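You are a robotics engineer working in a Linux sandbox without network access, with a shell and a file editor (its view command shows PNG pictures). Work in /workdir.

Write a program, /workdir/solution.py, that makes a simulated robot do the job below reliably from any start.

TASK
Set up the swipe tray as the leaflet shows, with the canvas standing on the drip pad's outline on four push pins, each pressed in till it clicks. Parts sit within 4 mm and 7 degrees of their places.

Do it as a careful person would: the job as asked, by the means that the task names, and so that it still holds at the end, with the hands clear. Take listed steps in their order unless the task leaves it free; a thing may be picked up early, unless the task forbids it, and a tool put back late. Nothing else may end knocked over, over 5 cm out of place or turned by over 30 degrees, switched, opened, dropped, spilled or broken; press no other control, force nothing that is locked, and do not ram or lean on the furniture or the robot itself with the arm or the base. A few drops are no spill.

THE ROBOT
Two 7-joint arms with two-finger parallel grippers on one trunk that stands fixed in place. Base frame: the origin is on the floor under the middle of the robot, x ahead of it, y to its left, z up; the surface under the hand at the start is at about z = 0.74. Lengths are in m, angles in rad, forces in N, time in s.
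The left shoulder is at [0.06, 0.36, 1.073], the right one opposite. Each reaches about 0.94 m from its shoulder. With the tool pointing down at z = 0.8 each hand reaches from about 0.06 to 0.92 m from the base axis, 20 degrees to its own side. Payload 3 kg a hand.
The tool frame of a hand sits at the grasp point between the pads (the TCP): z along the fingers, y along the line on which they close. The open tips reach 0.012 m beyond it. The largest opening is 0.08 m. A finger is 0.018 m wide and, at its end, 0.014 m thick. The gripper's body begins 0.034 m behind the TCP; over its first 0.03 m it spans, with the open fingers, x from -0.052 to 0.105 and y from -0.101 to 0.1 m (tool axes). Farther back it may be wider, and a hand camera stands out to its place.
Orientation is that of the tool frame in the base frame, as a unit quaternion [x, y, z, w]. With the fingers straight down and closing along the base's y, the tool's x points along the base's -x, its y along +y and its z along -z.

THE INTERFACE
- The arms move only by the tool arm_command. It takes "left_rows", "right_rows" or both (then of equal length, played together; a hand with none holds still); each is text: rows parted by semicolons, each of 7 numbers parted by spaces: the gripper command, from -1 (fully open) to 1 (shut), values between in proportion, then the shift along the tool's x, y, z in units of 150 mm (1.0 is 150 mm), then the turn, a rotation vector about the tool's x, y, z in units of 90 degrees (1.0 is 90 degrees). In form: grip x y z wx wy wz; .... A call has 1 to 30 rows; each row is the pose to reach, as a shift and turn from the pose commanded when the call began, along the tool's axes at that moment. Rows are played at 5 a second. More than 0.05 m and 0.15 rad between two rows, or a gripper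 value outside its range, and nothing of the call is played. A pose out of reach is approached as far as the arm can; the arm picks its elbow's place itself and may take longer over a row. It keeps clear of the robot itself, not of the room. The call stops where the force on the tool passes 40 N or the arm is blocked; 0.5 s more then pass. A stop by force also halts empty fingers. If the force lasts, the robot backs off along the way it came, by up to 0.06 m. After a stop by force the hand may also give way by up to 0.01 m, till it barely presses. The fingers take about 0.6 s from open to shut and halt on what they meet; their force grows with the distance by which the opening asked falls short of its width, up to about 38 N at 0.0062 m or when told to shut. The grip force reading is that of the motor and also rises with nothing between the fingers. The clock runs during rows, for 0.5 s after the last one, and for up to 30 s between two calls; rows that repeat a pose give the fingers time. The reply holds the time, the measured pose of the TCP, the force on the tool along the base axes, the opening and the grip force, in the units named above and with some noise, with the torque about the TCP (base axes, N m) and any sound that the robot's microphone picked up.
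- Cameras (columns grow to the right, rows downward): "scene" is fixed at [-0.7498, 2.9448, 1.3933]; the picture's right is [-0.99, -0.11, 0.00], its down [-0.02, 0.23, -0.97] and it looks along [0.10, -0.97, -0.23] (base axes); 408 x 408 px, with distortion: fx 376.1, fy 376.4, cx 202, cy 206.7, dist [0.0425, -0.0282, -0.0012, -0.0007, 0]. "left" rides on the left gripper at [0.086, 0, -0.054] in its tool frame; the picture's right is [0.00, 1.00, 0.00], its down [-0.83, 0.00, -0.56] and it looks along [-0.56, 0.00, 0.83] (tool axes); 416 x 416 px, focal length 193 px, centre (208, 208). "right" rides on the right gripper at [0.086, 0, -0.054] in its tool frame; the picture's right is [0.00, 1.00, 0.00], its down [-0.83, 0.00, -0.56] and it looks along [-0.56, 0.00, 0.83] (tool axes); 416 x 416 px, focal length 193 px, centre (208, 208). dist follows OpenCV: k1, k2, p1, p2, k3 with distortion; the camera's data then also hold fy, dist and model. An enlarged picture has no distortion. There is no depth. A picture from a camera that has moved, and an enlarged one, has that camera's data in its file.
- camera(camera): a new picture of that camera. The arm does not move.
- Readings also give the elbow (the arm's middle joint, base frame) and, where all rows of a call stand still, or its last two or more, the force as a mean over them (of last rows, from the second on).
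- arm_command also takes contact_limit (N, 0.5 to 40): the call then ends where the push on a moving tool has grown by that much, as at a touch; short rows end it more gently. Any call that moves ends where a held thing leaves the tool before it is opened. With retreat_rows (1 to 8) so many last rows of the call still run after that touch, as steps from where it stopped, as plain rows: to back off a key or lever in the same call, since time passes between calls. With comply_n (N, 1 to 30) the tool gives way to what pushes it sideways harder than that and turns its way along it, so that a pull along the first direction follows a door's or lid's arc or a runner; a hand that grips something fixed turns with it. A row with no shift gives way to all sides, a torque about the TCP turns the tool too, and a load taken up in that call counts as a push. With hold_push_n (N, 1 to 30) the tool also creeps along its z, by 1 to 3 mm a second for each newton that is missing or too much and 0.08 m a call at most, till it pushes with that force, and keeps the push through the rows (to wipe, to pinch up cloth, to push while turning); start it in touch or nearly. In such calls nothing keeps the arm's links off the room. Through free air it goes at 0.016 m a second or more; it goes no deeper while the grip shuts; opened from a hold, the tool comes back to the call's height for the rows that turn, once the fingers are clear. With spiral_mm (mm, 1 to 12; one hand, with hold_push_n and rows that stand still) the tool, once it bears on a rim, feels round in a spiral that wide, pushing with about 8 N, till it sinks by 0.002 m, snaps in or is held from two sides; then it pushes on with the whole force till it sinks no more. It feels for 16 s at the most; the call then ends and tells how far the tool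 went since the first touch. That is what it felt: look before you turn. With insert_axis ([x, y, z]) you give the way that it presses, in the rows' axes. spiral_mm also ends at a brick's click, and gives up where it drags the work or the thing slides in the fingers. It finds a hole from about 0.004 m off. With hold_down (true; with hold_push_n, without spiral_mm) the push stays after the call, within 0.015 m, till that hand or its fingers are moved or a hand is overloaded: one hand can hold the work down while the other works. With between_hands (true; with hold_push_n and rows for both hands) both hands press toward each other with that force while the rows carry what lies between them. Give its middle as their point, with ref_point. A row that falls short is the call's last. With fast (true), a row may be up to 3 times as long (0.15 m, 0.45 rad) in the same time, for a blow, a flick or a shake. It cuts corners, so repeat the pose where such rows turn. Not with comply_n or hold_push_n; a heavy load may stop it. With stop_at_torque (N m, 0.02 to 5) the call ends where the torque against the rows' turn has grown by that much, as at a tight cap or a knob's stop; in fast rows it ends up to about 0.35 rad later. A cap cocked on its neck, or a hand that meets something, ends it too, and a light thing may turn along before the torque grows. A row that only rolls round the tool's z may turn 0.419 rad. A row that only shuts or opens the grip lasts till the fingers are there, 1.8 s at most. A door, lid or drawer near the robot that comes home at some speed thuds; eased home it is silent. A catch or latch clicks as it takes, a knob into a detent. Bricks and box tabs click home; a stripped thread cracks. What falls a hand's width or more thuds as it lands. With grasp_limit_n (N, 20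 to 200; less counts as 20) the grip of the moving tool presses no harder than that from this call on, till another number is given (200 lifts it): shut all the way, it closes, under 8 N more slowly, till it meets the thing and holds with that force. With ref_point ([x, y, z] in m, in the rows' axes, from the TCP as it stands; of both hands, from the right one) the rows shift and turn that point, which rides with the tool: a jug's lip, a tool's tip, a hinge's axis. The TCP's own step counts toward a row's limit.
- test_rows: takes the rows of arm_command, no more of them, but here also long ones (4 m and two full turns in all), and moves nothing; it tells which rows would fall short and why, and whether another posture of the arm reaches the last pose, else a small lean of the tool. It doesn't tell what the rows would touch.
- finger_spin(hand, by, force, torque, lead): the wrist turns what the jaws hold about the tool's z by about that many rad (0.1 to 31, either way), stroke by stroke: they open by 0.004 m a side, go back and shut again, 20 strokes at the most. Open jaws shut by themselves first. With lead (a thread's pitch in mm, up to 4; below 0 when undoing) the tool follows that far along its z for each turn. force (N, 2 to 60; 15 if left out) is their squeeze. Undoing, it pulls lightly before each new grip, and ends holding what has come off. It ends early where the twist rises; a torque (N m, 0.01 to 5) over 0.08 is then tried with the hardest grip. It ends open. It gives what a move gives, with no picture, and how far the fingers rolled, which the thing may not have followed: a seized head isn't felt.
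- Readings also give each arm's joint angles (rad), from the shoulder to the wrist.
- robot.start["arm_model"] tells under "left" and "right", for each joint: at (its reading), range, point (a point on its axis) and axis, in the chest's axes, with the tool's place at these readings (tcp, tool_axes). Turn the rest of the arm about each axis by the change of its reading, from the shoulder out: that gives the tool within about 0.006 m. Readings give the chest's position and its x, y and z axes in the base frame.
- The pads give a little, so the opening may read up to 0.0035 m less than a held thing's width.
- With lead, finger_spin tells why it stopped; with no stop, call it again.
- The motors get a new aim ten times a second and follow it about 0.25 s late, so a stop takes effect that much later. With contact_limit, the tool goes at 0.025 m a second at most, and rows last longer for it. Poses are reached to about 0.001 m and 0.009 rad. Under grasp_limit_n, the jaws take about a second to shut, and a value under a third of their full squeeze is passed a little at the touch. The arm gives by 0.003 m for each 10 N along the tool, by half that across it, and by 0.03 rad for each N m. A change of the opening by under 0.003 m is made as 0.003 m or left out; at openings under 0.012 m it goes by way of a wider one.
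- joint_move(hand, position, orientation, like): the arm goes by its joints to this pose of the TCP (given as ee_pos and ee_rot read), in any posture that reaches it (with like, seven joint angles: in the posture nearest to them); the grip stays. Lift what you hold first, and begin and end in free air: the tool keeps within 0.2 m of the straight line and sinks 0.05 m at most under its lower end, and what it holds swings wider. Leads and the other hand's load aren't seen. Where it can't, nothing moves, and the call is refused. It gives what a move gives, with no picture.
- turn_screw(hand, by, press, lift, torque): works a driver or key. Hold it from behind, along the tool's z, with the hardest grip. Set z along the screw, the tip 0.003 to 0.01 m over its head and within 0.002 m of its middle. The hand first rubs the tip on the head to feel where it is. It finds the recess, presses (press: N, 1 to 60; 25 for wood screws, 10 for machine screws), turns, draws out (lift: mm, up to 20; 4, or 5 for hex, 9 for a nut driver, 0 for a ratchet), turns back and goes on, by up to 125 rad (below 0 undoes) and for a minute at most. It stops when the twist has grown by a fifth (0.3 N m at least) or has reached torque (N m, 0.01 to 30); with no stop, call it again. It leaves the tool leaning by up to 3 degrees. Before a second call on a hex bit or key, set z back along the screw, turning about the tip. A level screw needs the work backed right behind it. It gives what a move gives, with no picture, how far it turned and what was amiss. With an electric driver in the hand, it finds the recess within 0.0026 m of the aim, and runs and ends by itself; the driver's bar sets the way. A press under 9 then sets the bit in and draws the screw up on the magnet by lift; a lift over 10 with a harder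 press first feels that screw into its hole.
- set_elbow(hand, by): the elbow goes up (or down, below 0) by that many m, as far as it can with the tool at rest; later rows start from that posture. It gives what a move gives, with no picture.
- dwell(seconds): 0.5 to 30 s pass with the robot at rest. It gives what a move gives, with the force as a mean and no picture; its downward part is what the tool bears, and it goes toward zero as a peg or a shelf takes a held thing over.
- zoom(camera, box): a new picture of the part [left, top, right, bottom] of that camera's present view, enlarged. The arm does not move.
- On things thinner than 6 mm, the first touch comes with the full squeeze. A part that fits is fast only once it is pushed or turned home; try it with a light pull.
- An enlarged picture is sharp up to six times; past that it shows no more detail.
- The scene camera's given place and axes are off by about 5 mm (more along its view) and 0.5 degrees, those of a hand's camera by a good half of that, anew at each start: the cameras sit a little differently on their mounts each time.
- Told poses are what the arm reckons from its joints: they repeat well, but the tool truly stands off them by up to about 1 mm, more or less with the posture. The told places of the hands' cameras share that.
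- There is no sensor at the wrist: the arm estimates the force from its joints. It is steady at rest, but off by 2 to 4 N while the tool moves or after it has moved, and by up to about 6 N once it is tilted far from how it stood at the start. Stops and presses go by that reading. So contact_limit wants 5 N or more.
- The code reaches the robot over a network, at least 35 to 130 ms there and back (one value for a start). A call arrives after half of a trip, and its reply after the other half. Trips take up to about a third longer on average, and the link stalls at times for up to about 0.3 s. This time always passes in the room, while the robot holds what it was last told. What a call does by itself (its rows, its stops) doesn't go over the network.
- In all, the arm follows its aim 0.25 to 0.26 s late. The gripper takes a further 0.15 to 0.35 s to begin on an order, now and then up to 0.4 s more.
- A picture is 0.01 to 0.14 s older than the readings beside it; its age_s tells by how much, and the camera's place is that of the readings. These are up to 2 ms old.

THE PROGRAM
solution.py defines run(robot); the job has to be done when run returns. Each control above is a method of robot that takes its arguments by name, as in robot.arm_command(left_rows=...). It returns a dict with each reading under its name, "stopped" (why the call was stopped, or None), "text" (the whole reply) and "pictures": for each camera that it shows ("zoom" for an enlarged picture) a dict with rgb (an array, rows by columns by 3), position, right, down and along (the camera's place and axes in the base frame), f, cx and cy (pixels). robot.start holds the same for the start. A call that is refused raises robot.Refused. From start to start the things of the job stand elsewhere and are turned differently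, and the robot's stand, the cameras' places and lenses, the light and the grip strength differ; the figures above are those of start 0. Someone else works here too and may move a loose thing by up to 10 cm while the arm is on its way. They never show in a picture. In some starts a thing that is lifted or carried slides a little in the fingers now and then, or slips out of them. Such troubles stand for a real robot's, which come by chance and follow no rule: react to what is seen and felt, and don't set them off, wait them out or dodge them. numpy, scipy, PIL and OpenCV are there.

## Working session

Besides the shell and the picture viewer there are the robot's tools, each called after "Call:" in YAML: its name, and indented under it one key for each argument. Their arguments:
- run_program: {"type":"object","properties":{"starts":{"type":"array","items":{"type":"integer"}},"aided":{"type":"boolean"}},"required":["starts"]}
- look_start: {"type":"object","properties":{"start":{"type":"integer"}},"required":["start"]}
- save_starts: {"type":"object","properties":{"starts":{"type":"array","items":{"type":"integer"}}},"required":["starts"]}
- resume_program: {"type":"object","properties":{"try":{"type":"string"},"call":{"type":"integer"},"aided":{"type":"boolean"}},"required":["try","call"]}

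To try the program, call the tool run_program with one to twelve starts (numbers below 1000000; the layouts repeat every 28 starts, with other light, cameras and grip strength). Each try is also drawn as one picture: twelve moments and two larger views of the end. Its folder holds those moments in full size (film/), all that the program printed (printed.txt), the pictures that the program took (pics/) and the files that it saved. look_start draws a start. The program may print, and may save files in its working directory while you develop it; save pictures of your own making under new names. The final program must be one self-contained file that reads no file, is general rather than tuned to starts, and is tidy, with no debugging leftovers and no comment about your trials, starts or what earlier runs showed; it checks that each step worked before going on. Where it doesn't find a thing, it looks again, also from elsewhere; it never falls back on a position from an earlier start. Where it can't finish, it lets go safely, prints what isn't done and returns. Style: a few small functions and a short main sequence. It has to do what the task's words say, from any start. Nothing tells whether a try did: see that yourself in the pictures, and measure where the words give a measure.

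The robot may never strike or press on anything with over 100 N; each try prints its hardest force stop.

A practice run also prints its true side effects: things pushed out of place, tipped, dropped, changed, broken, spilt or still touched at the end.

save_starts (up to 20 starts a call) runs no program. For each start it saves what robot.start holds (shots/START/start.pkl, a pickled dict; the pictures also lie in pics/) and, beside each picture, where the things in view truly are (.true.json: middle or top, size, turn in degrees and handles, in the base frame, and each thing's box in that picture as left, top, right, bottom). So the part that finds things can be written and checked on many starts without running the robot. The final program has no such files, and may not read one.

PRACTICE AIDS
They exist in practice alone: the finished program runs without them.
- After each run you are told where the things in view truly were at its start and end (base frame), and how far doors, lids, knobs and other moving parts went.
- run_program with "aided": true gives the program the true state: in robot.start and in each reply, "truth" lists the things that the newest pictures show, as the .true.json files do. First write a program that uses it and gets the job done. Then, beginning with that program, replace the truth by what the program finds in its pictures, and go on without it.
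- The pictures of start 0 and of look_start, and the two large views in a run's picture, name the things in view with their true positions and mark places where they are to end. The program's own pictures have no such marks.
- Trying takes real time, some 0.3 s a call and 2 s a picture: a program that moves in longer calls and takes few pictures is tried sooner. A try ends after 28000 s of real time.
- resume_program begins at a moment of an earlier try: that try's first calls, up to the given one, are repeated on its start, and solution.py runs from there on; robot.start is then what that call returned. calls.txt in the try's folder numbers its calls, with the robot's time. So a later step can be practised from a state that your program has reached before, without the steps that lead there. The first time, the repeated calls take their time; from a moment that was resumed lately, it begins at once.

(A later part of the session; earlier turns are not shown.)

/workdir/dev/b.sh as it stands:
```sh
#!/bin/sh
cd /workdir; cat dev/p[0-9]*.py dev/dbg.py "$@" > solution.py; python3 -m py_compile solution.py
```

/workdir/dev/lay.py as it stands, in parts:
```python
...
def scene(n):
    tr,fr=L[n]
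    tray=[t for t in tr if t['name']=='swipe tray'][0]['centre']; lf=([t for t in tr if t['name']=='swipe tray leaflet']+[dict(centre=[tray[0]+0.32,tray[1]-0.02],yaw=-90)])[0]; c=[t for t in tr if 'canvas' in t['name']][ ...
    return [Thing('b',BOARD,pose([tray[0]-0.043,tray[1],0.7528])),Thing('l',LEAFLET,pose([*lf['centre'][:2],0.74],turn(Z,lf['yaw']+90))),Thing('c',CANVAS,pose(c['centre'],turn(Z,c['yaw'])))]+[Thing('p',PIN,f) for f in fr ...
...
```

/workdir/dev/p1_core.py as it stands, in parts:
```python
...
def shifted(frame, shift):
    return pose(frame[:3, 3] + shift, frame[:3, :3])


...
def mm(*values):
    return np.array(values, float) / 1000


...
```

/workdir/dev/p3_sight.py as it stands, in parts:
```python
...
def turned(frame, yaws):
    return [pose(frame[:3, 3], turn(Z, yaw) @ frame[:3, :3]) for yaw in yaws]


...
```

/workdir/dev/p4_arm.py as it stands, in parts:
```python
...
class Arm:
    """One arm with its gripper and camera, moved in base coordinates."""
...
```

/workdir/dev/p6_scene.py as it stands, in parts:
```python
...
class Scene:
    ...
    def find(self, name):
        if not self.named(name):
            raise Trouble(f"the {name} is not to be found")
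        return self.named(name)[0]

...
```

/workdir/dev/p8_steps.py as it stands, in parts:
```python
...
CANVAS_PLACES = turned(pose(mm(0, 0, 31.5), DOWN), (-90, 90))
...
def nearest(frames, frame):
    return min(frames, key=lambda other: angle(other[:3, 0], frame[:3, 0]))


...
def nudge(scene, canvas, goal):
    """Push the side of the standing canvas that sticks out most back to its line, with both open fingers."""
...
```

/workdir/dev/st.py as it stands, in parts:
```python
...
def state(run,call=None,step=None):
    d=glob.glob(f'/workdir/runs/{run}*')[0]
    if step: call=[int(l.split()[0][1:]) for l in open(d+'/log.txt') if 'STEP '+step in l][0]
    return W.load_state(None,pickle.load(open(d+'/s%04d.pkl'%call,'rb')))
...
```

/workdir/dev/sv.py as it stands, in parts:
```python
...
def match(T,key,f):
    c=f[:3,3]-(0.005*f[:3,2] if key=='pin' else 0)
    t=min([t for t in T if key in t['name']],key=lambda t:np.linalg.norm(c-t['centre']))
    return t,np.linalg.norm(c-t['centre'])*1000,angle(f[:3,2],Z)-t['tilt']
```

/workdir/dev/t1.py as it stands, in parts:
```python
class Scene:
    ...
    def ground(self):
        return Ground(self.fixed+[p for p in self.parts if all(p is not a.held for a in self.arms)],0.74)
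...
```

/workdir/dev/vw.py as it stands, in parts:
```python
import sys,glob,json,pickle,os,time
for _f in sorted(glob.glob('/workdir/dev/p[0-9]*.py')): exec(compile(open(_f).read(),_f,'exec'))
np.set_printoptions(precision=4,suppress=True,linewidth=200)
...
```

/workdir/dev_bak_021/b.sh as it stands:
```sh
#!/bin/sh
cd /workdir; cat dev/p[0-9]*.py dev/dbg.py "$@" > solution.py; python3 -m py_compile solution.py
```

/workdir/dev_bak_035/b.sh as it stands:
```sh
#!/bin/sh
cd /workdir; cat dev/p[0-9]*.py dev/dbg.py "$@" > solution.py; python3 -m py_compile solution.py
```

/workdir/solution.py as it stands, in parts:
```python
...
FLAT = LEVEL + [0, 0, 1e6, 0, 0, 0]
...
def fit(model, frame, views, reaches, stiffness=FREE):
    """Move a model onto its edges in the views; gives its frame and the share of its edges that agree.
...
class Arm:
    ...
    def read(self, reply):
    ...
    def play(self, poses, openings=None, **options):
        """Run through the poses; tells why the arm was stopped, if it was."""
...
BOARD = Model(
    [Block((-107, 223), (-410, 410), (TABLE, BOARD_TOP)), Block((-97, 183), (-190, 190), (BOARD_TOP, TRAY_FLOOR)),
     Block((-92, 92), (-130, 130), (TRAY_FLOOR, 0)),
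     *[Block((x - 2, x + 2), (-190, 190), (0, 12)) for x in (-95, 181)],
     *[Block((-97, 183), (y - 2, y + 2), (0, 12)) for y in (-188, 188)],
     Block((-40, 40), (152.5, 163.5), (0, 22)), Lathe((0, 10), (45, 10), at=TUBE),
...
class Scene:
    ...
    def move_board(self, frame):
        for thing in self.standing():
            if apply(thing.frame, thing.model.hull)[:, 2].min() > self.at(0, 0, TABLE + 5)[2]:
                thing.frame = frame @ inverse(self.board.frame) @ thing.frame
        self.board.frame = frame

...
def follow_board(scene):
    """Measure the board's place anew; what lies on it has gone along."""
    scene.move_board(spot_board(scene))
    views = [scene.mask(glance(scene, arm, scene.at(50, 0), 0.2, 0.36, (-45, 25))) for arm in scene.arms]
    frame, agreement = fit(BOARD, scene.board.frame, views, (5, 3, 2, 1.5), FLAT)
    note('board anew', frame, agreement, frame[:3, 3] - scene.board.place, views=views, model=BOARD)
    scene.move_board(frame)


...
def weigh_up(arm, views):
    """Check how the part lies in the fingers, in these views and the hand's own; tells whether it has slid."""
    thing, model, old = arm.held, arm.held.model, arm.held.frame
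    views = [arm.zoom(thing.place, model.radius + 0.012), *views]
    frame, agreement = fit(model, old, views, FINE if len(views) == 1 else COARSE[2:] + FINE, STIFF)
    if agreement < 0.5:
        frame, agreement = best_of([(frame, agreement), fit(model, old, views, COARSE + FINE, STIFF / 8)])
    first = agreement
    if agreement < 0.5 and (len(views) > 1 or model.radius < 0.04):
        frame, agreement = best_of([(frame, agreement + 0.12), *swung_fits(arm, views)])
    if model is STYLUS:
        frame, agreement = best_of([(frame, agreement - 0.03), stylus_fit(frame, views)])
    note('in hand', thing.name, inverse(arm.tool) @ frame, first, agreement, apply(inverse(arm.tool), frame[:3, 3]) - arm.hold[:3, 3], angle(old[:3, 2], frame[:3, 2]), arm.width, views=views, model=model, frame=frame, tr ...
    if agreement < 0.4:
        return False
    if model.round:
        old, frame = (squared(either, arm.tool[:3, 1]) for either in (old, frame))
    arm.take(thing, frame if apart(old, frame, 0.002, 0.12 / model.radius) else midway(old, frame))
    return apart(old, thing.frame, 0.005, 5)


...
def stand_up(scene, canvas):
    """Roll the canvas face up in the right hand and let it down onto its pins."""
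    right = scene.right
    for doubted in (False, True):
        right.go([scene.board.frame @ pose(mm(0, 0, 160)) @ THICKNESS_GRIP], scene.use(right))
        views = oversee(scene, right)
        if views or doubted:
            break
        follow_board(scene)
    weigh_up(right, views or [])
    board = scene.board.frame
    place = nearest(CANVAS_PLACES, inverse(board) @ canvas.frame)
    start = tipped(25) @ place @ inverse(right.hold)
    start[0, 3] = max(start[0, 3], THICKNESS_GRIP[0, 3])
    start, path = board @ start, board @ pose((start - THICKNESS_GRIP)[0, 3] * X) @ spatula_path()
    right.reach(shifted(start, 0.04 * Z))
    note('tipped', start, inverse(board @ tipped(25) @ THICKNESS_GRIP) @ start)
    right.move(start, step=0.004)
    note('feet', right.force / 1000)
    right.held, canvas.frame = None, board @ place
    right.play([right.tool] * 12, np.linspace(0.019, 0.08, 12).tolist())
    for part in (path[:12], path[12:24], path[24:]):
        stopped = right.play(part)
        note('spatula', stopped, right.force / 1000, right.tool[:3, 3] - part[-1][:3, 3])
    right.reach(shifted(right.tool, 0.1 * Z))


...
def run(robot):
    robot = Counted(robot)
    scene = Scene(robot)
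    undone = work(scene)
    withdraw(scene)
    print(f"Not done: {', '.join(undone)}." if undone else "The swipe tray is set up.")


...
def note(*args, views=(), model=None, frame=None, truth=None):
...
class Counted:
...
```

View /workdir/runs/037_start111/film.png

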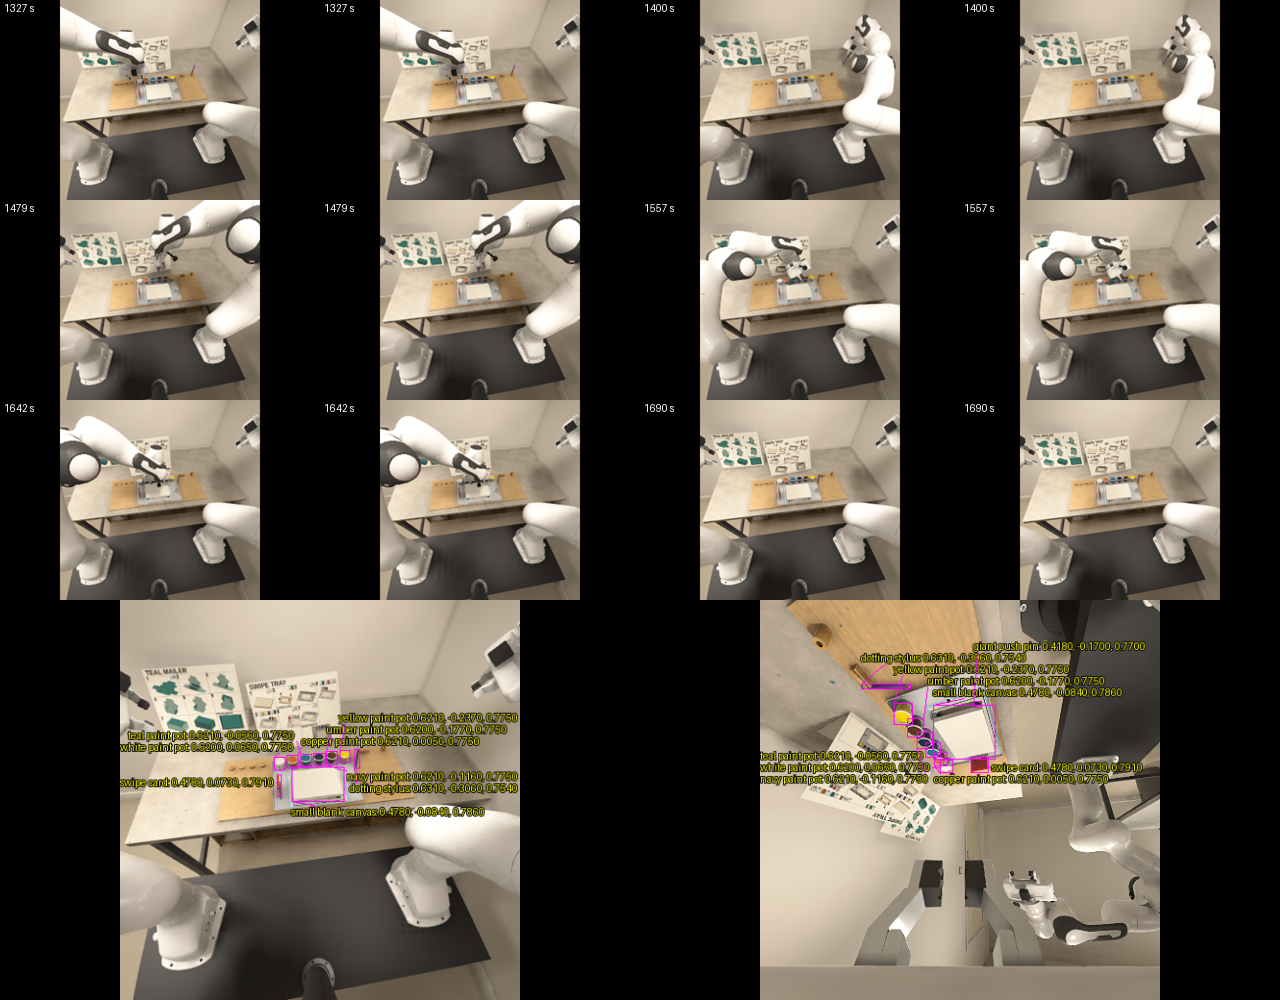

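```bash
cd /workdir && python3 - <<'E'
from dev.st import *
import dev.vw as W
class Stop(Exception): pass
def trav(self,goal,posture,ground): raise Stop(self.side,np.round(goal[:3,3]*1000-sc.board.place*1000))
W.Arm.travel=trav; W.Scene.use=lambda s,a:s.ground()
d0=W.drag
def dr(*a): print('   drag',end=''); d0(*a)
W.drag=dr
for off in ((-6,-10,0),(0,-20,0),(0,-35,0),(0,10,0),(0,25,0),(8,0,0),(14,0,0),(-8,0,0),(-20,0,0),(0,0,5),(0,0,-9)):
    sc=state('035_start111',802); c=sc.find('canvas'); goal=nearest(sc.board.frame@CANVAS_PLACES,c.frame)
    c.frame=turned(shifted(goal,mm(*off[:2],0)),[off[2]])[0]
    try: W.nudge(sc,c,goal)
    except Exception as e: print(off,repr(e))
E
dev/b.sh dev/x_once.py; cat dev/x_once.py
```

```text
(-6, -10, 0) Stop('left', array([ -26., -125.,   87.]))
   drag(0, -20, 0) Stop('left', array([  0., -20., 107.]))
   drag(0, -35, 0) Stop('left', array([  0., -35., 107.]))
(0, 10, 0) Stop('left', array([  0., 125.,  87.]))
   drag(0, 25, 0) Stop('left', array([  0.,  25., 107.]))
(8, 0, 0) Stop('left', array([103.,  -0.,  87.]))
(14, 0, 0) Stop('left', array([104.,  -0.,  87.]))
(-8, 0, 0) Stop('left', array([-103.,    0.,   87.]))
(-20, 0, 0) Stop('left', array([-115.,    0.,   87.]))
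(0, 0, 5) Stop('left', array([99., -0., 87.]))
(0, 0, -9) Stop('left', array([-102.,    0.,   87.]))

def persist(scene, step, *arguments):
    for attempt in range(TRIES):
        try:
            if attempt and step is not get_ready:
                regroup(scene, thorough=attempt % 3 == 0)
            note('STEP', step.__name__, *arguments, attempt, time.process_time())
            save_state(scene)
            step(scene, *arguments)
            return True
        except (Trouble, scene.left.robot.Refused) as trouble:
            import traceback
            note('TROUBLE', trouble, ' < '.join('%s:%d' % (f.name, f.lineno) for f in traceback.extract_tb(trouble.__traceback__)[::-1]))
    return False
TRIES = 8
```

```bash
cd /workdir && cat > dev/final.py <<'E'
"""build the clean program"""
import glob,re,sys
s=''.join(open(f).read() for f in sorted(glob.glob('/workdir/dev/p[0-9]*.py')))
out=[]
for l in s.split('\n'):
    t=l.strip()
    if t.startswith('note(') or re.match(r'(if|for) .*: note\(',t) or t in ('robot = Counted(robot)','first = agreement'): continue
    out.append(l)
s='\n'.join(out)
def rep(a,b):
    global s
    assert a in s,a
    s=s.replace(a,b)
rep('stopped = right.play(part)','right.play(part)')
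rep('''    frame, agreement = fit(BOARD, scene.board.frame, views, (5, 3, 2, 1.5), FLAT)
    scene.move_board(frame)''','''    scene.move_board(fit(BOARD, scene.board.frame, views, (5, 3, 2, 1.5), FLAT)[0])''')
assert 'note(' not in s
open(sys.argv[1],'w').write(s)
E
python3 dev/final.py /tmp/clean.py && python3 -m py_compile /tmp/clean.py && wc /tmp/clean.py && awk 'length>120' /tmp/clean.py | wc -l; python3 -m pyflakes /tmp/clean.py 2>&1 | head; tail -n 5 solution.py
```

```text
 2062 12064 99716 /tmp/clean.py
11
python3.13: No module named pyflakes
        except (Trouble, scene.left.robot.Refused) as trouble:
            import traceback
            note('TROUBLE', trouble, ' < '.join('%s:%d' % (f.name, f.lineno) for f in traceback.extract_tb(trouble.__traceback__)[::-1]))
    return False
TRIES = 8
```

Call:
run_program:
  starts: [124,125,126,127,128,129,130,131,132,133,134,135]

```text
start 124: the program ran to its end; ended at 1318 s after 690 calls; force stops 0; side effects: none; picture: runs/038_start124/film.png
truly, at the start (base frame, m): small blank canvas middle [0.473, 0.255, 0.757], turned -136.0 degrees; white paint pot middle [0.59, -0.345, 0.771], turned -90.0 degrees; copper paint pot middle [0.496, -0.324, 0.771], turned -66.0 degrees; teal paint pot middle [0.741, -0.512, 0.761], turned 54.0 degrees; navy paint pot middle [0.4, -0.367, 0.771], turned 56.0 degrees; umber paint pot middle [0.505, -0.47, 0.771], turned -33.0 degrees; yellow paint pot middle [0.391, -0.465, 0.771], turned -54.0 degrees; swipe card middle [0.667, -0.35, 0.787], turned 0.0 degrees; dotting stylus middle [0.664, -0.446, 0.814], turned -90.0 degrees; giant push pin middle [0.722, 0.278, 0.752], turned 5.0 degrees; giant push pin middle [0.716, 0.317, 0.752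], turned 10.0 degrees; giant push pin middle [0.617, 0.41, 0.752], turned 108.0 degrees; giant push pin middle [0.67, 0.143, 0.761], turned -53.0 degrees; swipe tray middle [0.52, -0.085, 0.773], turned -90.0 degrees; swipe board middle [0.535, -0.085, 0.767], turned -90.0 degrees; swipe tray leaflet middle [0.825, -0.086, 0.873], turned -88.0 degrees
truly, at the end (base frame, m): small blank canvas middle [0.478, -0.085, 0.785], turned -90.0 degrees; white paint pot middle [0.622, 0.065, 0.775], turned -105.0 degrees; copper paint pot middle [0.621, 0.005, 0.775], turned -95.0 degrees; teal paint pot middle [0.622, -0.056, 0.775], turned 164.0 degrees; navy paint pot middle [0.621, -0.115, 0.775], turned 41.0 degrees; umber paint pot middle [0.622, -0.175, 0.775], turned -32.0 degrees; yellow paint pot middle [0.622, -0.235, 0.775], turned -69.0 degrees; swipe card middle [0.478, 0.072, 0.791], turned 90.0 degrees; dotting stylus middle [0.478, -0.245, 0.818], turned -74.0 degrees; giant push pin middle [0.417, -0.172, 0.769], turned -150.0 degrees; giant push pin middle [0.539, 0.001, 0.769], turned 134.0 degrees; giant push pin middle [0.539, -0.172, 0.77], turned 27.0 degrees; giant push pin middle [0.417, 0.001, 0.77], turned 14.0 degrees
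The swipe tray is set up.

start 125: the program ran to its end; ended at 1292 s after 636 calls; force stops 0; side effects: none; picture: runs/038_start125/film.png
truly, at the start (base frame, m): small blank canvas middle [0.44, 0.27, 0.757], turned 0.0 degrees; white paint pot middle [0.54, -0.295, 0.771], turned -90.0 degrees; copper paint pot middle [0.457, -0.313, 0.771], turned 164.0 degrees; teal paint pot middle [0.6, -0.493, 0.762], turned 171.0 degrees; navy paint pot middle [0.366, -0.367, 0.771], turned 135.0 degrees; umber paint pot middle [0.455, -0.39, 0.771], turned -90.0 degrees; yellow paint pot middle [0.336, -0.49, 0.761], turned -179.0 degrees; swipe card middle [0.617, -0.3, 0.787], turned 0.0 degrees; dotting stylus middle [0.615, -0.396, 0.814], turned -90.0 degrees; giant push pin middle [0.627, 0.363, 0.761], turned 52.0 degrees; giant push pin middle [0.595, 0.293, 0.768], turned -90.0 degrees; giant push pin middle [0.595, 0.246, 0.768], turned -90.0 degrees; giant push pin middle [0.613, 0.194, 0.767], turned 43.0 degrees; swipe tray middle [0.47, -0.035, 0.773], turned -90.0 degrees; swipe board middle [0.485, -0.035, 0.767], turned -90.0 degrees; swipe tray leaflet middle [0.788, -0.085, 0.873], turned -94.0 degrees
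truly, at the end (base frame, m): small blank canvas middle [0.427, -0.036, 0.785], turned 90.0 degrees; white paint pot middle [0.571, 0.115, 0.775], turned -165.0 degrees; copper paint pot middle [0.571, 0.054, 0.775], turned 164.0 degrees; teal paint pot middle [0.571, -0.006, 0.775], turned 20.0 degrees; navy paint pot middle [0.571, -0.066, 0.775], turned 74.0 degrees; umber paint pot middle [0.57, -0.125, 0.775], turned -90.0 degrees; yellow paint pot middle [0.571, -0.186, 0.775], turned 33.0 degrees; swipe card middle [0.428, 0.124, 0.791], turned 90.0 degrees; dotting stylus middle [0.429, -0.192, 0.818], turned -60.0 degrees; giant push pin middle [0.487, -0.123, 0.769], turned -161.0 degrees; giant push pin middle [0.488, 0.05, 0.77], turned -90.0 degrees; giant push pin middle [0.366, 0.051, 0.769], turned -91.0 degrees; giant push pin middle [0.365, -0.122, 0.77], turned -106.0 degrees
The swipe tray is set up.

start 126: the program ran to its end; ended at 1421 s after 739 calls; force stops 0; side effects: none; picture: runs/038_start126/film.png
truly, at the start (base frame, m): small blank canvas middle [0.44, 0.42, 0.757], turned 0.0 degrees; white paint pot middle [0.466, -0.289, 0.771], turned 61.0 degrees; copper paint pot middle [0.471, -0.191, 0.771], turned 49.0 degrees; teal paint pot middle [0.609, -0.338, 0.762], turned 47.0 degrees; yellow paint pot middle [0.562, -0.172, 0.771], turned -89.0 degrees; swipe card middle [0.617, -0.15, 0.787], turned 0.0 degrees; dotting stylus middle [0.615, -0.246, 0.814], turned -90.0 degrees; giant push pin middle [0.586, 0.374, 0.761], turned -139.0 degrees; giant push pin middle [0.59, 0.573, 0.756], turned 60.0 degrees; giant push pin middle [0.57, 0.419, 0.761], turned 113.0 degrees; giant push pin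 middle [0.627, 0.342, 0.761], turned -136.0 degrees; swipe tray leaflet middle [0.769, 0.108, 0.873], turned -91.0 degrees; swipe tray middle [0.47, 0.115, 0.773], turned -90.0 degrees; swipe board middle [0.485, 0.115, 0.767], turned -90.0 degrees
truly, at the end (base frame, m): small blank canvas middle [0.427, 0.115, 0.785], turned -90.0 degrees; white paint pot middle [0.57, 0.265, 0.775], turned -29.0 degrees; copper paint pot middle [0.57, 0.206, 0.775], turned 19.0 degrees; teal paint pot middle [0.571, 0.144, 0.775], turned -116.0 degrees; navy paint pot middle [0.571, 0.085, 0.775], turned 72.0 degrees; umber paint pot middle [0.571, 0.024, 0.775], turned 32.0 degrees; yellow paint pot middle [0.571, -0.036, 0.775], turned -149.0 degrees; swipe card middle [0.426, 0.274, 0.791], turned 90.0 degrees; dotting stylus middle [0.426, -0.043, 0.818], turned -72.0 degrees; giant push pin middle [0.366, 0.028, 0.77], turned 61.0 degrees; giant push pin middle [0.487, 0.201, 0.77], turned -135.0 degrees; giant push pin middle [0.488, 0.028, 0.769], turned 122.0 degrees; giant push pin middle [0.365, 0.201, 0.769], turned 15.0 degrees
The swipe tray is set up.

start 127: the program ran to its end; ended at 1224 s after 675 calls; force stops 0; side effects: none; picture: runs/038_start127/film.png
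truly, at the start (base frame, m): small blank canvas middle [0.56, 0.263, 0.757], turned -175.0 degrees; white paint pot middle [0.69, -0.295, 0.771], turned -90.0 degrees; copper paint pot middle [0.619, -0.274, 0.771], turned -121.0 degrees; teal paint pot middle [0.682, -0.425, 0.771], turned -60.0 degrees; navy paint pot middle [0.52, -0.295, 0.771], turned -90.0 degrees; umber paint pot middle [0.556, -0.364, 0.771], turned 164.0 degrees; yellow paint pot middle [0.496, -0.44, 0.771], turned -106.0 degrees; swipe card middle [0.767, -0.3, 0.787], turned 0.0 degrees; giant push pin middle [0.769, 0.204, 0.761], turned -164.0 degrees; giant push pin middle [0.832, 0.099, 0.752], turned 7.0 degrees; giant push pin middle [0.633, 0.412, 0.752], turned 74.0 degrees; giant push pin middle [0.815, 0.338, 0.754], turned 14.0 degrees; swipe tray middle [0.62, -0.035, 0.773], turned -90.0 degrees; swipe board middle [0.635, -0.035, 0.767], turned -90.0 degrees
truly, at the end (base frame, m): small blank canvas middle [0.577, -0.035, 0.785], turned 90.0 degrees; white paint pot middle [0.72, 0.115, 0.775], turned -45.0 degrees; copper paint pot middle [0.72, 0.056, 0.775], turned -120.0 degrees; teal paint pot middle [0.72, -0.005, 0.775], turned -105.0 degrees; navy paint pot middle [0.72, -0.066, 0.775], turned -105.0 degrees; umber paint pot middle [0.721, -0.125, 0.775], turned 148.0 degrees; yellow paint pot middle [0.721, -0.185, 0.775], turned -121.0 degrees; swipe card middle [0.578, 0.124, 0.791], turned -90.0 degrees; dotting stylus middle [0.579, -0.192, 0.818], turned -104.0 degrees; giant push pin middle [0.639, -0.121, 0.769], turned -104.0 degrees; giant push pin middle [0.516, 0.051, 0.769], turned 45.0 degrees; giant push pin middle [0.517, -0.122, 0.77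], turned -74.0 degrees; giant push pin middle [0.638, 0.052, 0.77], turned 150.0 degrees
The swipe tray is set up.

start 128: the program ran to its end; ended at 1316 s after 682 calls; force stops 0; side effects: none; picture: runs/038_start128/film.png
truly, at the start (base frame, m): small blank canvas middle [0.481, 0.367, 0.757], turned -161.0 degrees; white paint pot middle [0.59, -0.295, 0.771], turned -90.0 degrees; copper paint pot middle [0.505, -0.295, 0.771], turned -90.0 degrees; teal paint pot middle [0.612, -0.43, 0.771], turned -150.0 degrees; umber paint pot middle [0.495, -0.382, 0.771], turned 54.0 degrees; swipe card middle [0.667, -0.3, 0.787], turned 0.0 degrees; dotting stylus middle [0.664, -0.396, 0.814], turned -90.0 degrees; giant push pin middle [0.745, 0.3, 0.756], turned -34.0 degrees; giant push pin middle [0.475, 0.207, 0.761], turned 52.0 degrees; giant push pin middle [0.605, 0.229, 0.761], turned 104.0 degrees; swipe tray leaflet middle [0.855, -0.087, 0.873], turned -85.0 degrees; swipe board middle [0.535, -0.035, 0.767], turned -90.0 degrees; swipe tray middle [0.52, -0.035, 0.773], turned -90.0 degrees
truly, at the end (base frame, m): small blank canvas middle [0.477, -0.035, 0.785], turned 90.0 degrees; white paint pot middle [0.622, 0.115, 0.775], turned -135.0 degrees; copper paint pot middle [0.621, 0.054, 0.775], turned -135.0 degrees; teal paint pot middle [0.621, -0.006, 0.775], turned -165.0 degrees; navy paint pot middle [0.621, -0.065, 0.775], turned -54.0 degrees; umber paint pot middle [0.621, -0.125, 0.775], turned 40.0 degrees; yellow paint pot middle [0.621, -0.186, 0.775], turned 101.0 degrees; swipe card middle [0.477, 0.124, 0.791], turned 90.0 degrees; dotting stylus middle [0.479, -0.192, 0.818], turned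 -58.0 degrees; giant push pin middle [0.538, -0.122, 0.769], turned 90.0 degrees; giant push pin middle [0.538, 0.051, 0.769], turned -121.0 degrees; giant push pin middle [0.416, -0.122, 0.769], turned 60.0 degrees; giant push pin middle [0.416, 0.051, 0.77], turned 46.0 degrees
The swipe tray is set up.

start 129: the program ran to its end; ended at 1437 s after 742 calls; force stops 0; side effects: none; picture: runs/038_start129/film.png
truly, at the start (base frame, m): small blank canvas middle [0.54, 0.22, 0.757], turned 0.0 degrees; white paint pot middle [0.799, -0.359, 0.762], turned 73.0 degrees; copper paint pot middle [0.563, -0.353, 0.771], turned -19.0 degrees; teal paint pot middle [0.612, -0.431, 0.771], turned -84.0 degrees; navy paint pot middle [0.426, -0.344, 0.771], turned 21.0 degrees; umber paint pot middle [0.536, -0.544, 0.762], turned -178.0 degrees; yellow paint pot middle [0.441, -0.433, 0.771], turned -104.0 degrees; swipe card middle [0.717, -0.35, 0.787], turned 0.0 degrees; dotting stylus middle [0.715, -0.446, 0.814], turned -90.0 degrees; giant push pin middle [0.739, 0.007, 0.761], turned -33.0 degrees; giant push pin middle [0.72, 0.24, 0.761], turned 170.0 degrees; giant push pin middle [0.777, 0.181, 0.756], turned 17.0 degrees; giant push pin middle [0.555, 0.368, 0.756], turned 111.0 degrees; swipe tray middle [0.57, -0.085, 0.773], turned -90.0 degrees; swipe board middle [0.585, -0.085, 0.767], turned -90.0 degrees
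truly, at the end (base frame, m): small blank canvas middle [0.529, -0.084, 0.786], turned -90.0 degrees; white paint pot middle [0.67, 0.066, 0.775], turned 19.0 degrees; copper paint pot middle [0.671, 0.006, 0.775], turned -18.0 degrees; teal paint pot middle [0.67, -0.055, 0.775], turned -144.0 degrees; navy paint pot middle [0.671, -0.116, 0.775], turned -8.0 degrees; umber paint pot middle [0.671, -0.176, 0.775], turned 65.0 degrees; yellow paint pot middle [0.671, -0.236, 0.775], turned -138.0 degrees; swipe card middle [0.528, 0.072, 0.791], turned 90.0 degrees; dotting stylus middle [0.53, -0.243, 0.818], turned -74.0 degrees; giant push pin middle [0.467, 0.002, 0.77], turned -89.0 degrees; giant push pin middle [0.589, 0.003, 0.769], turned -151.0 degrees; giant push pin middle [0.59, -0.17, 0.769], turned 56.0 degrees; giant push pin middle [0.468, -0.171, 0.769], turned 92.0 degrees
The swipe tray is set up.

start 130: the program ran to its end; ended at 1210 s after 631 calls; force stops 0; side effects: none; picture: runs/038_start130/film.png
truly, at the start (base frame, m): small blank canvas middle [0.44, 0.37, 0.757], turned 0.0 degrees; white paint pot middle [0.535, -0.176, 0.771], turned 92.0 degrees; copper paint pot middle [0.455, -0.195, 0.771], turned -90.0 degrees; teal paint pot middle [0.635, -0.393, 0.761], turned -4.0 degrees; navy paint pot middle [0.47, -0.274, 0.771], turned -80.0 degrees; umber paint pot middle [0.339, -0.341, 0.771], turned -26.0 degrees; yellow paint pot middle [0.363, -0.268, 0.771], turned -2.0 degrees; swipe card middle [0.617, -0.2, 0.787], turned 0.0 degrees; dotting stylus middle [0.615, -0.296, 0.814], turned -90.0 degrees; giant push pin middle [0.514, 0.487, 0.754], turned 129.0 degrees; giant push pin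 middle [0.646, 0.191, 0.761], turned -168.0 degrees; giant push pin middle [0.638, 0.396, 0.761], turned 8.0 degrees; giant push pin middle [0.665, 0.319, 0.756], turned 11.0 degrees; swipe tray middle [0.47, 0.065, 0.773], turned -90.0 degrees; swipe board middle [0.485, 0.065, 0.767], turned -90.0 degrees; swipe tray leaflet middle [0.811, 0.092, 0.873], turned -91.0 degrees
truly, at the end (base frame, m): small blank canvas middle [0.428, 0.066, 0.785], turned -90.0 degrees; white paint pot middle [0.57, 0.214, 0.775], turned 17.0 degrees; copper paint pot middle [0.571, 0.154, 0.775], turned -135.0 degrees; teal paint pot middle [0.57, 0.094, 0.775], turned 132.0 degrees; navy paint pot middle [0.57, 0.034, 0.775], turned -125.0 degrees; umber paint pot middle [0.57, -0.026, 0.775], turned -86.0 degrees; yellow paint pot middle [0.57, -0.085, 0.775], turned 12.0 degrees; swipe card middle [0.426, 0.224, 0.791], turned -90.0 degrees; dotting stylus middle [0.429, -0.095, 0.818], turned -58.0 degrees; giant push pin middle [0.367, 0.152, 0.77], turned 164.0 degrees; giant push pin middle [0.367, -0.021, 0.769], turned 29.0 degrees; giant push pin middle [0.489, -0.021, 0.77], turned 89.0 degrees; giant push pin middle [0.489, 0.152, 0.769], turned 106.0 degrees
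The swipe tray is set up.

start 131: the program ran to its end; ended at 1285 s after 649 calls; force stops 0; side effects: none; picture: runs/038_start131/film.png
truly, at the start (base frame, m): small blank canvas middle [0.471, 0.288, 0.757], turned 82.0 degrees; white paint pot middle [0.589, -0.373, 0.771], turned -14.0 degrees; copper paint pot middle [0.505, -0.295, 0.771], turned -90.0 degrees; teal paint pot middle [0.649, -0.493, 0.761], turned 18.0 degrees; navy paint pot middle [0.434, -0.325, 0.771], turned -153.0 degrees; umber paint pot middle [0.505, -0.39, 0.771], turned -90.0 degrees; yellow paint pot middle [0.42, -0.43, 0.771], turned 138.0 degrees; swipe card middle [0.667, -0.3, 0.787], turned 0.0 degrees; dotting stylus middle [0.664, -0.396, 0.814], turned -90.0 degrees; giant push pin middle [0.69, 0.169, 0.761], turned 15.0 degrees; giant push pin middle [0.659, 0.355, 0.762], turned 18.0 degrees; giant push pin middle [0.61, 0.356, 0.761], turned 88.0 degrees; giant push pin middle [0.716, 0.292, 0.752], turned -173.0 degrees; swipe tray middle [0.52, -0.035, 0.773], turned -90.0 degrees; swipe board middle [0.535, -0.035, 0.767], turned -90.0 degrees; swipe tray leaflet middle [0.847, -0.08, 0.873], turned -86.0 degrees
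truly, at the end (base frame, m): small blank canvas middle [0.477, -0.036, 0.785], turned 90.0 degrees; white paint pot middle [0.621, 0.115, 0.775], turned -29.0 degrees; copper paint pot middle [0.621, 0.054, 0.775], turned -105.0 degrees; teal paint pot middle [0.621, -0.006, 0.775], turned -93.0 degrees; navy paint pot middle [0.621, -0.066, 0.775], turned 162.0 degrees; umber paint pot middle [0.62, -0.126, 0.775], turned -90.0 degrees; yellow paint pot middle [0.621, -0.185, 0.775], turned 153.0 degrees; swipe card middle [0.477, 0.122, 0.791], turned -90.0 degrees; dotting stylus middle [0.477, -0.193, 0.818], turned -58.0 degrees; giant push pin middle [0.415, 0.051, 0.77], turned -75.0 degrees; giant push pin middle [0.538, -0.122, 0.77], turned -46.0 degrees; giant push pin middle [0.537, 0.051, 0.769], turned -166.0 degrees; giant push pin middle [0.416, -0.122, 0.769], turned -180.0 degrees
The swipe tray is set up.

start 132: the program ran to its end; ended at 1367 s after 723 calls; force stops 0; side effects: none; picture: runs/038_start132/film.png
truly, at the start (base frame, m): small blank canvas middle [0.447, 0.372, 0.757], turned -117.0 degrees; white paint pot middle [0.59, -0.245, 0.771], turned -90.0 degrees; copper paint pot middle [0.49, -0.233, 0.771], turned 59.0 degrees; teal paint pot middle [0.575, -0.375, 0.771], turned 174.0 degrees; navy paint pot middle [0.378, -0.237, 0.771], turned -79.0 degrees; umber paint pot middle [0.499, -0.351, 0.771], turned 97.0 degrees; yellow paint pot middle [0.396, -0.437, 0.762], turned -8.0 degrees; swipe card middle [0.667, -0.25, 0.787], turned 0.0 degrees; dotting stylus middle [0.664, -0.346, 0.814], turned -90.0 degrees; giant push pin middle [0.675, 0.243, 0.761], turned -2.0 degrees;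 giant push pin middle [0.617, 0.374, 0.761], turned -167.0 degrees; giant push pin middle [0.745, 0.306, 0.752], turned -169.0 degrees; giant push pin middle [0.62, 0.229, 0.761], turned -168.0 degrees; swipe tray leaflet middle [0.829, 0.013, 0.873], turned -92.0 degrees; swipe tray middle [0.52, 0.015, 0.773], turned -90.0 degrees; swipe board middle [0.535, 0.015, 0.767], turned -90.0 degrees
truly, at the end (base frame, m): small blank canvas middle [0.476, 0.015, 0.785], turned -90.0 degrees; white paint pot middle [0.621, 0.164, 0.775], turned -120.0 degrees; copper paint pot middle [0.621, 0.104, 0.775], turned 62.0 degrees; teal paint pot middle [0.622, 0.045, 0.775], turned 173.0 degrees; navy paint pot middle [0.622, -0.016, 0.775], turned -139.0 degrees; umber paint pot middle [0.62, -0.076, 0.775], turned 83.0 degrees; yellow paint pot middle [0.622, -0.136, 0.775], turned 151.0 degrees; swipe card middle [0.478, 0.174, 0.791], turned -90.0 degrees; dotting stylus middle [0.479, -0.144, 0.818], turned -88.0 degrees; giant push pin middle [0.415, -0.071, 0.769], turned 59.0 degrees; giant push pin middle [0.538, 0.101, 0.769], turned 90.0 degrees; giant push pin middle [0.416, 0.102, 0.77], turned -166.0 degrees; giant push pin middle [0.537, -0.072, 0.77], turned 104.0 degrees
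The swipe tray is set up.

start 133: the program ran to its end; ended at 1354 s after 681 calls; force stops 0; side effects: none; picture: runs/038_start133/film.png
truly, at the start (base frame, m): small blank canvas middle [0.45, 0.418, 0.757], turned 56.0 degrees; white paint pot middle [0.593, -0.395, 0.762], turned 174.0 degrees; copper paint pot middle [0.486, -0.177, 0.771], turned -167.0 degrees; teal paint pot middle [0.695, -0.392, 0.762], turned -8.0 degrees; navy paint pot middle [0.39, -0.169, 0.771], turned 103.0 degrees; umber paint pot middle [0.505, -0.29, 0.771], turned -90.0 degrees; swipe card middle [0.667, -0.2, 0.787], turned 0.0 degrees; dotting stylus middle [0.664, -0.296, 0.814], turned -90.0 degrees; giant push pin middle [0.713, 0.224, 0.752], turned 1.0 degrees; giant push pin middle [0.676, 0.496, 0.752], turned -170.0 degrees; giant push pin middle [0.635, 0.274, 0.761], turned -89.0 degrees; giant push pin middle [0.736, 0.342, 0.752], turned -37.0 degrees; swipe tray middle [0.52, 0.065, 0.773], turned -90.0 degrees; swipe board middle [0.535, 0.065, 0.767], turned -90.0 degrees; swipe tray leaflet middle [0.831, 0.037, 0.873], turned -91.0 degrees
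truly, at the end (base frame, m): small blank canvas middle [0.478, 0.065, 0.785], turned 90.0 degrees; white paint pot middle [0.62, 0.216, 0.775], turned 36.0 degrees; copper paint pot middle [0.621, 0.155, 0.775], turned 170.0 degrees; teal paint pot middle [0.621, 0.095, 0.775], turned 109.0 degrees; navy paint pot middle [0.621, 0.035, 0.775], turned 118.0 degrees; umber paint pot middle [0.621, -0.025, 0.775], turned -135.0 degrees; yellow paint pot middle [0.622, -0.085, 0.775], turned -36.0 degrees; swipe card middle [0.478, 0.224, 0.791], turned 90.0 degrees; dotting stylus middle [0.478, -0.091, 0.818], turned -88.0 degrees; giant push pin middle [0.417, 0.152, 0.769], turned 28.0 degrees; giant push pin middle [0.539, 0.152, 0.769], turned 149.0 degrees; giant push pin middle [0.54, -0.021, 0.769], turned 45.0 degrees; giant push pin middle [0.418, -0.021, 0.769], turned -100.0 degrees
The swipe tray is set up.

start 134: the program ran to its end; ended at 1328 s after 724 calls; force stops 1, the hardest at 40 N; side effects: none; picture: runs/038_start134/film.png
truly, at the start (base frame, m): small blank canvas middle [0.546, 0.367, 0.757], turned 12.0 degrees; white paint pot middle [0.71, -0.184, 0.771], turned 144.0 degrees; copper paint pot middle [0.589, -0.186, 0.771], turned 0.0 degrees; teal paint pot middle [0.795, -0.392, 0.761], turned 178.0 degrees; navy paint pot middle [0.708, -0.319, 0.771], turned 64.0 degrees; umber paint pot middle [0.622, -0.274, 0.771], turned 12.0 degrees; yellow paint pot middle [0.482, -0.311, 0.771], turned 136.0 degrees; swipe card middle [0.767, -0.2, 0.787], turned 0.0 degrees; dotting stylus middle [0.764, -0.296, 0.814], turned -90.0 degrees; giant push pin middle [0.723, 0.336, 0.761], turned 73.0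 degrees; giant push pin middle [0.723, 0.404, 0.761], turned -19.0 degrees; giant push pin middle [0.863, 0.272, 0.752], turned -164.0 degrees; giant push pin middle [0.815, 0.324, 0.756], turned -162.0 degrees; swipe tray middle [0.62, 0.065, 0.773], turned -90.0 degrees; swipe board middle [0.635, 0.065, 0.767], turned -90.0 degrees; swipe tray leaflet middle [0.94, -0.004, 0.873], turned -91.0 degrees
truly, at the end (base frame, m): small blank canvas middle [0.578, 0.065, 0.785], turned -89.0 degrees; white paint pot middle [0.72, 0.216, 0.775], turned 174.0 degrees; copper paint pot middle [0.72, 0.156, 0.775], turned -119.0 degrees; teal paint pot middle [0.72, 0.095, 0.775], turned -3.0 degrees; navy paint pot middle [0.72, 0.035, 0.775], turned 49.0 degrees; umber paint pot middle [0.721, -0.024, 0.775], turned -2.0 degrees; yellow paint pot middle [0.721, -0.084, 0.775], turned 91.0 degrees; swipe card middle [0.578, 0.221, 0.791], turned 90.0 degrees; dotting stylus middle [0.579, -0.095, 0.818], turned -102.0 degrees; giant push pin middle [0.516, 0.151, 0.769], turned 2.0 degrees; giant push pin middle [0.638, 0.152, 0.77], turned 179.0 degrees; giant push pin middle [0.517, -0.022, 0.77], turned 1.0 degrees; giant push pin middle [0.639, -0.02, 0.769], turned -165.0 degrees
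The swipe tray is set up.

start 135: the program ran to its end; ended at 1320 s after 703 calls; force stops 0; side effects: none; picture: runs/038_start135/film.png
truly, at the start (base frame, m): small blank canvas middle [0.39, 0.37, 0.757], turned 0.0 degrees; white paint pot middle [0.49, -0.195, 0.771], turned -90.0 degrees; copper paint pot middle [0.376, -0.206, 0.771], turned 160.0 degrees; teal paint pot middle [0.49, -0.29, 0.771], turned -90.0 degrees; navy paint pot middle [0.279, -0.193, 0.771], turned 54.0 degrees; umber paint pot middle [0.572, -0.393, 0.761], turned 166.0 degrees; yellow paint pot middle [0.284, -0.297, 0.771], turned -135.0 degrees; swipe card middle [0.567, -0.2, 0.787], turned 0.0 degrees; dotting stylus middle [0.564, -0.296, 0.814], turned -90.0 degrees; giant push pin middle [0.632, 0.244, 0.753], turned 78.0 degrees; giant push pin middle [0.422, 0.49, 0.754], turned 123.0 degrees; giant push pin middle [0.516, 0.424, 0.761], turned 180.0 degrees; giant push pin middle [0.576, 0.333, 0.761], turned -58.0 degrees; swipe tray middle [0.42, 0.065, 0.773], turned -90.0 degrees; swipe board middle [0.435, 0.065, 0.767], turned -90.0 degrees; swipe tray leaflet middle [0.766, 0.065, 0.873], turned -99.0 degrees
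truly, at the end (base frame, m): small blank canvas middle [0.378, 0.064, 0.785], turned -90.0 degrees; white paint pot middle [0.522, 0.214, 0.775], turned -135.0 degrees; copper paint pot middle [0.522, 0.155, 0.775], turned 114.0 degrees; teal paint pot middle [0.522, 0.094, 0.775], turned -45.0 degrees; navy paint pot middle [0.522, 0.034, 0.775], turned -6.0 degrees; umber paint pot middle [0.522, -0.025, 0.775], turned -26.0 degrees; yellow paint pot middle [0.522, -0.086, 0.775], turned -89.0 degrees; swipe card middle [0.378, 0.224, 0.791], turned -90.0 degrees; dotting stylus middle [0.379, -0.095, 0.818], turned -61.0 degrees; giant push pin middle [0.317, 0.151, 0.77], turned 94.0 degrees; giant push pin middle [0.439, -0.022, 0.77], turned 53.0 degrees; giant push pin middle [0.439, 0.151, 0.769], turned -176.0 degrees; giant push pin middle [0.317, -0.022, 0.769], turned 61.0 degrees
The swipe tray is set up.
```

```bash
cd /workdir; for d in runs/038_*; do echo "== $d clicks: $(grep -c 'eased.*True' $d/log.txt) noclick: $(grep -c 'eased.*False' $d/log.txt) outline: $(grep -c ' outline ' $d/log.txt)"; grep "TROUBLE\|SLIP\|SNAG\|REFUSED\| drag \|passed its\|thud\|by joints" $d/log.txt | cut -c1-190; done
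```

```text
== runs/038_start124 clicks: 4 noclick: 0 outline: 3
c92 SLIP pin [596.5 323.6 775.5 | tilt 64.0 dir -151.2 yaw -152.7] [591.7 320.0 785.8 | tilt 163.7 dir -152.0 yaw -151.6] 
c92 TROUBLE the pin has slipped out read:607 < play:624 < carry:778 < deliver:1697 < lay_off:1757 < advance:1779 < install:1789 < pin_canvas:1865 < persist:2167 
== runs/038_start125 clicks: 4 noclick: 0 outline: 3
c161 TROUBLE the pin is not where it was inspect:1475 < install:1786 < pin_canvas:1865 < persist:2167 
== runs/038_start126 clicks: 4 noclick: 0 outline: 3
c440    REFUSED joint_move it found no way there; nothing moved 
c528 TROUBLE the right hand was held up reach:793 < travel:728 < close_views:1375 < inspect:1467 < install:1786 < put_in:2003 < persist:2167 
c532 TROUBLE the right hand was held up reach:793 < travel:728 < go:699 < park:1142 < use:1146 < glance:1171 < spot_board:1190 < follow_board:1199 < regroup:2034 < persist:2164 
c536 TROUBLE the right hand was held up reach:793 < travel:728 < go:699 < park:1142 < use:1146 < glance:1171 < spot_board:1190 < follow_board:1199 < regroup:2034 < persist:2164 
c619 SLIP card [616.2 -148.9 816.0 | tilt 3.1 dir -3.0 yaw -0.1] [617.8 -149.0 845.3 | tilt 164.9 dir -101.6 yaw -89.3] 
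c619 TROUBLE the card has slipped out read:607 < play:624 < move:630 < reach:790 < carry:776 < deliver:1697 < lay_off:1757 < advance:1779 < install:1789 < put_in:2003 < persist:2167 
== runs/038_start127 clicks: 4 noclick: 1 outline: 4
== runs/038_start128 clicks: 4 noclick: 0 outline: 3
c251 TROUBLE something has been moved confirm:1488 < pick:1619 < advance:1778 < install:1789 < pin_canvas:1865 < persist:2167 
c287 TROUBLE the pin cannot be put down as it is held deliver:1696 < lay_off:1757 < advance:1779 < install:1789 < pin_canvas:1865 < persist:2167 
== runs/038_start129 clicks: 4 noclick: 0 outline: 3
c288 SLIP pin [607.3 303.5 780.0 | tilt 109.9 dir -95.4 yaw 150.8] [612.0 316.0 790.0 | tilt 142.0 dir -145.0 yaw 108.2] 
c288 TROUBLE the pin has slipped out read:607 < play:624 < carry:778 < deliver:1697 < lay_off:1757 < advance:1779 < install:1789 < pin_canvas:1865 < persist:2167 
c470 SLIP white pot [649.1 148.8 792.8 | tilt 29.2 dir -10.2 yaw -17.9] [658.4 146.6 810.2 | tilt 176.4 dir -90.6 yaw 164.2] 
c470 TROUBLE the white pot has slipped out read:607 < play:624 < carry:778 < deliver:1697 < lay_off:1757 < advance:1779 < install:1789 < put_in:2003 < persist:2167 
== runs/038_start130 clicks: 4 noclick: 0 outline: 3
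== runs/038_start131 clicks: 4 noclick: 0 outline: 3
c71 SLIP canvas [470.1 288.7 786.2 | tilt 0.3 dir -6.2 yaw -97.4] [538.0 321.1 794.4 | tilt 179.7 dir 176.4 yaw 82.8] 
c71 TROUBLE the canvas has slipped out read:607 < play:624 < move:630 < reach:790 < carry:776 < deliver:1697 < lay_off:1757 < advance:1779 < install:1789 < lay_canvas:1801 < pin_canvas:1859 
== runs/038_start132 clicks: 4 noclick: 0 outline: 4
c478 TROUBLE something has been moved confirm:1488 < pick:1619 < advance:1778 < install:1789 < put_in:2003 < persist:2167 
== runs/038_start133 clicks: 4 noclick: 1 outline: 3
== runs/038_start134 clicks: 4 noclick: 1 outline: 4
c51     arm_command ['stopped in row 4 (left hand): the force on the tool passed its limit a'] 
c51 TROUBLE the left hand was held up reach:793 < pick:1620 < advance:1778 < install:1789 < lay_canvas:1801 < pin_canvas:1859 < persist:2167 
== runs/038_start135 clicks: 4 noclick: 0 outline: 4
c22    REFUSED joint_move it found no way there; nothing moved 
c24    REFUSED joint_move it found no way there; nothing moved 
c26    REFUSED joint_move it found no way there; nothing moved 
c558 TROUBLE the right hand was held up reach:793 < travel:728 < pick:1617 < advance:1778 < install:1789 < put_in:2003 < persist:2167 
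```

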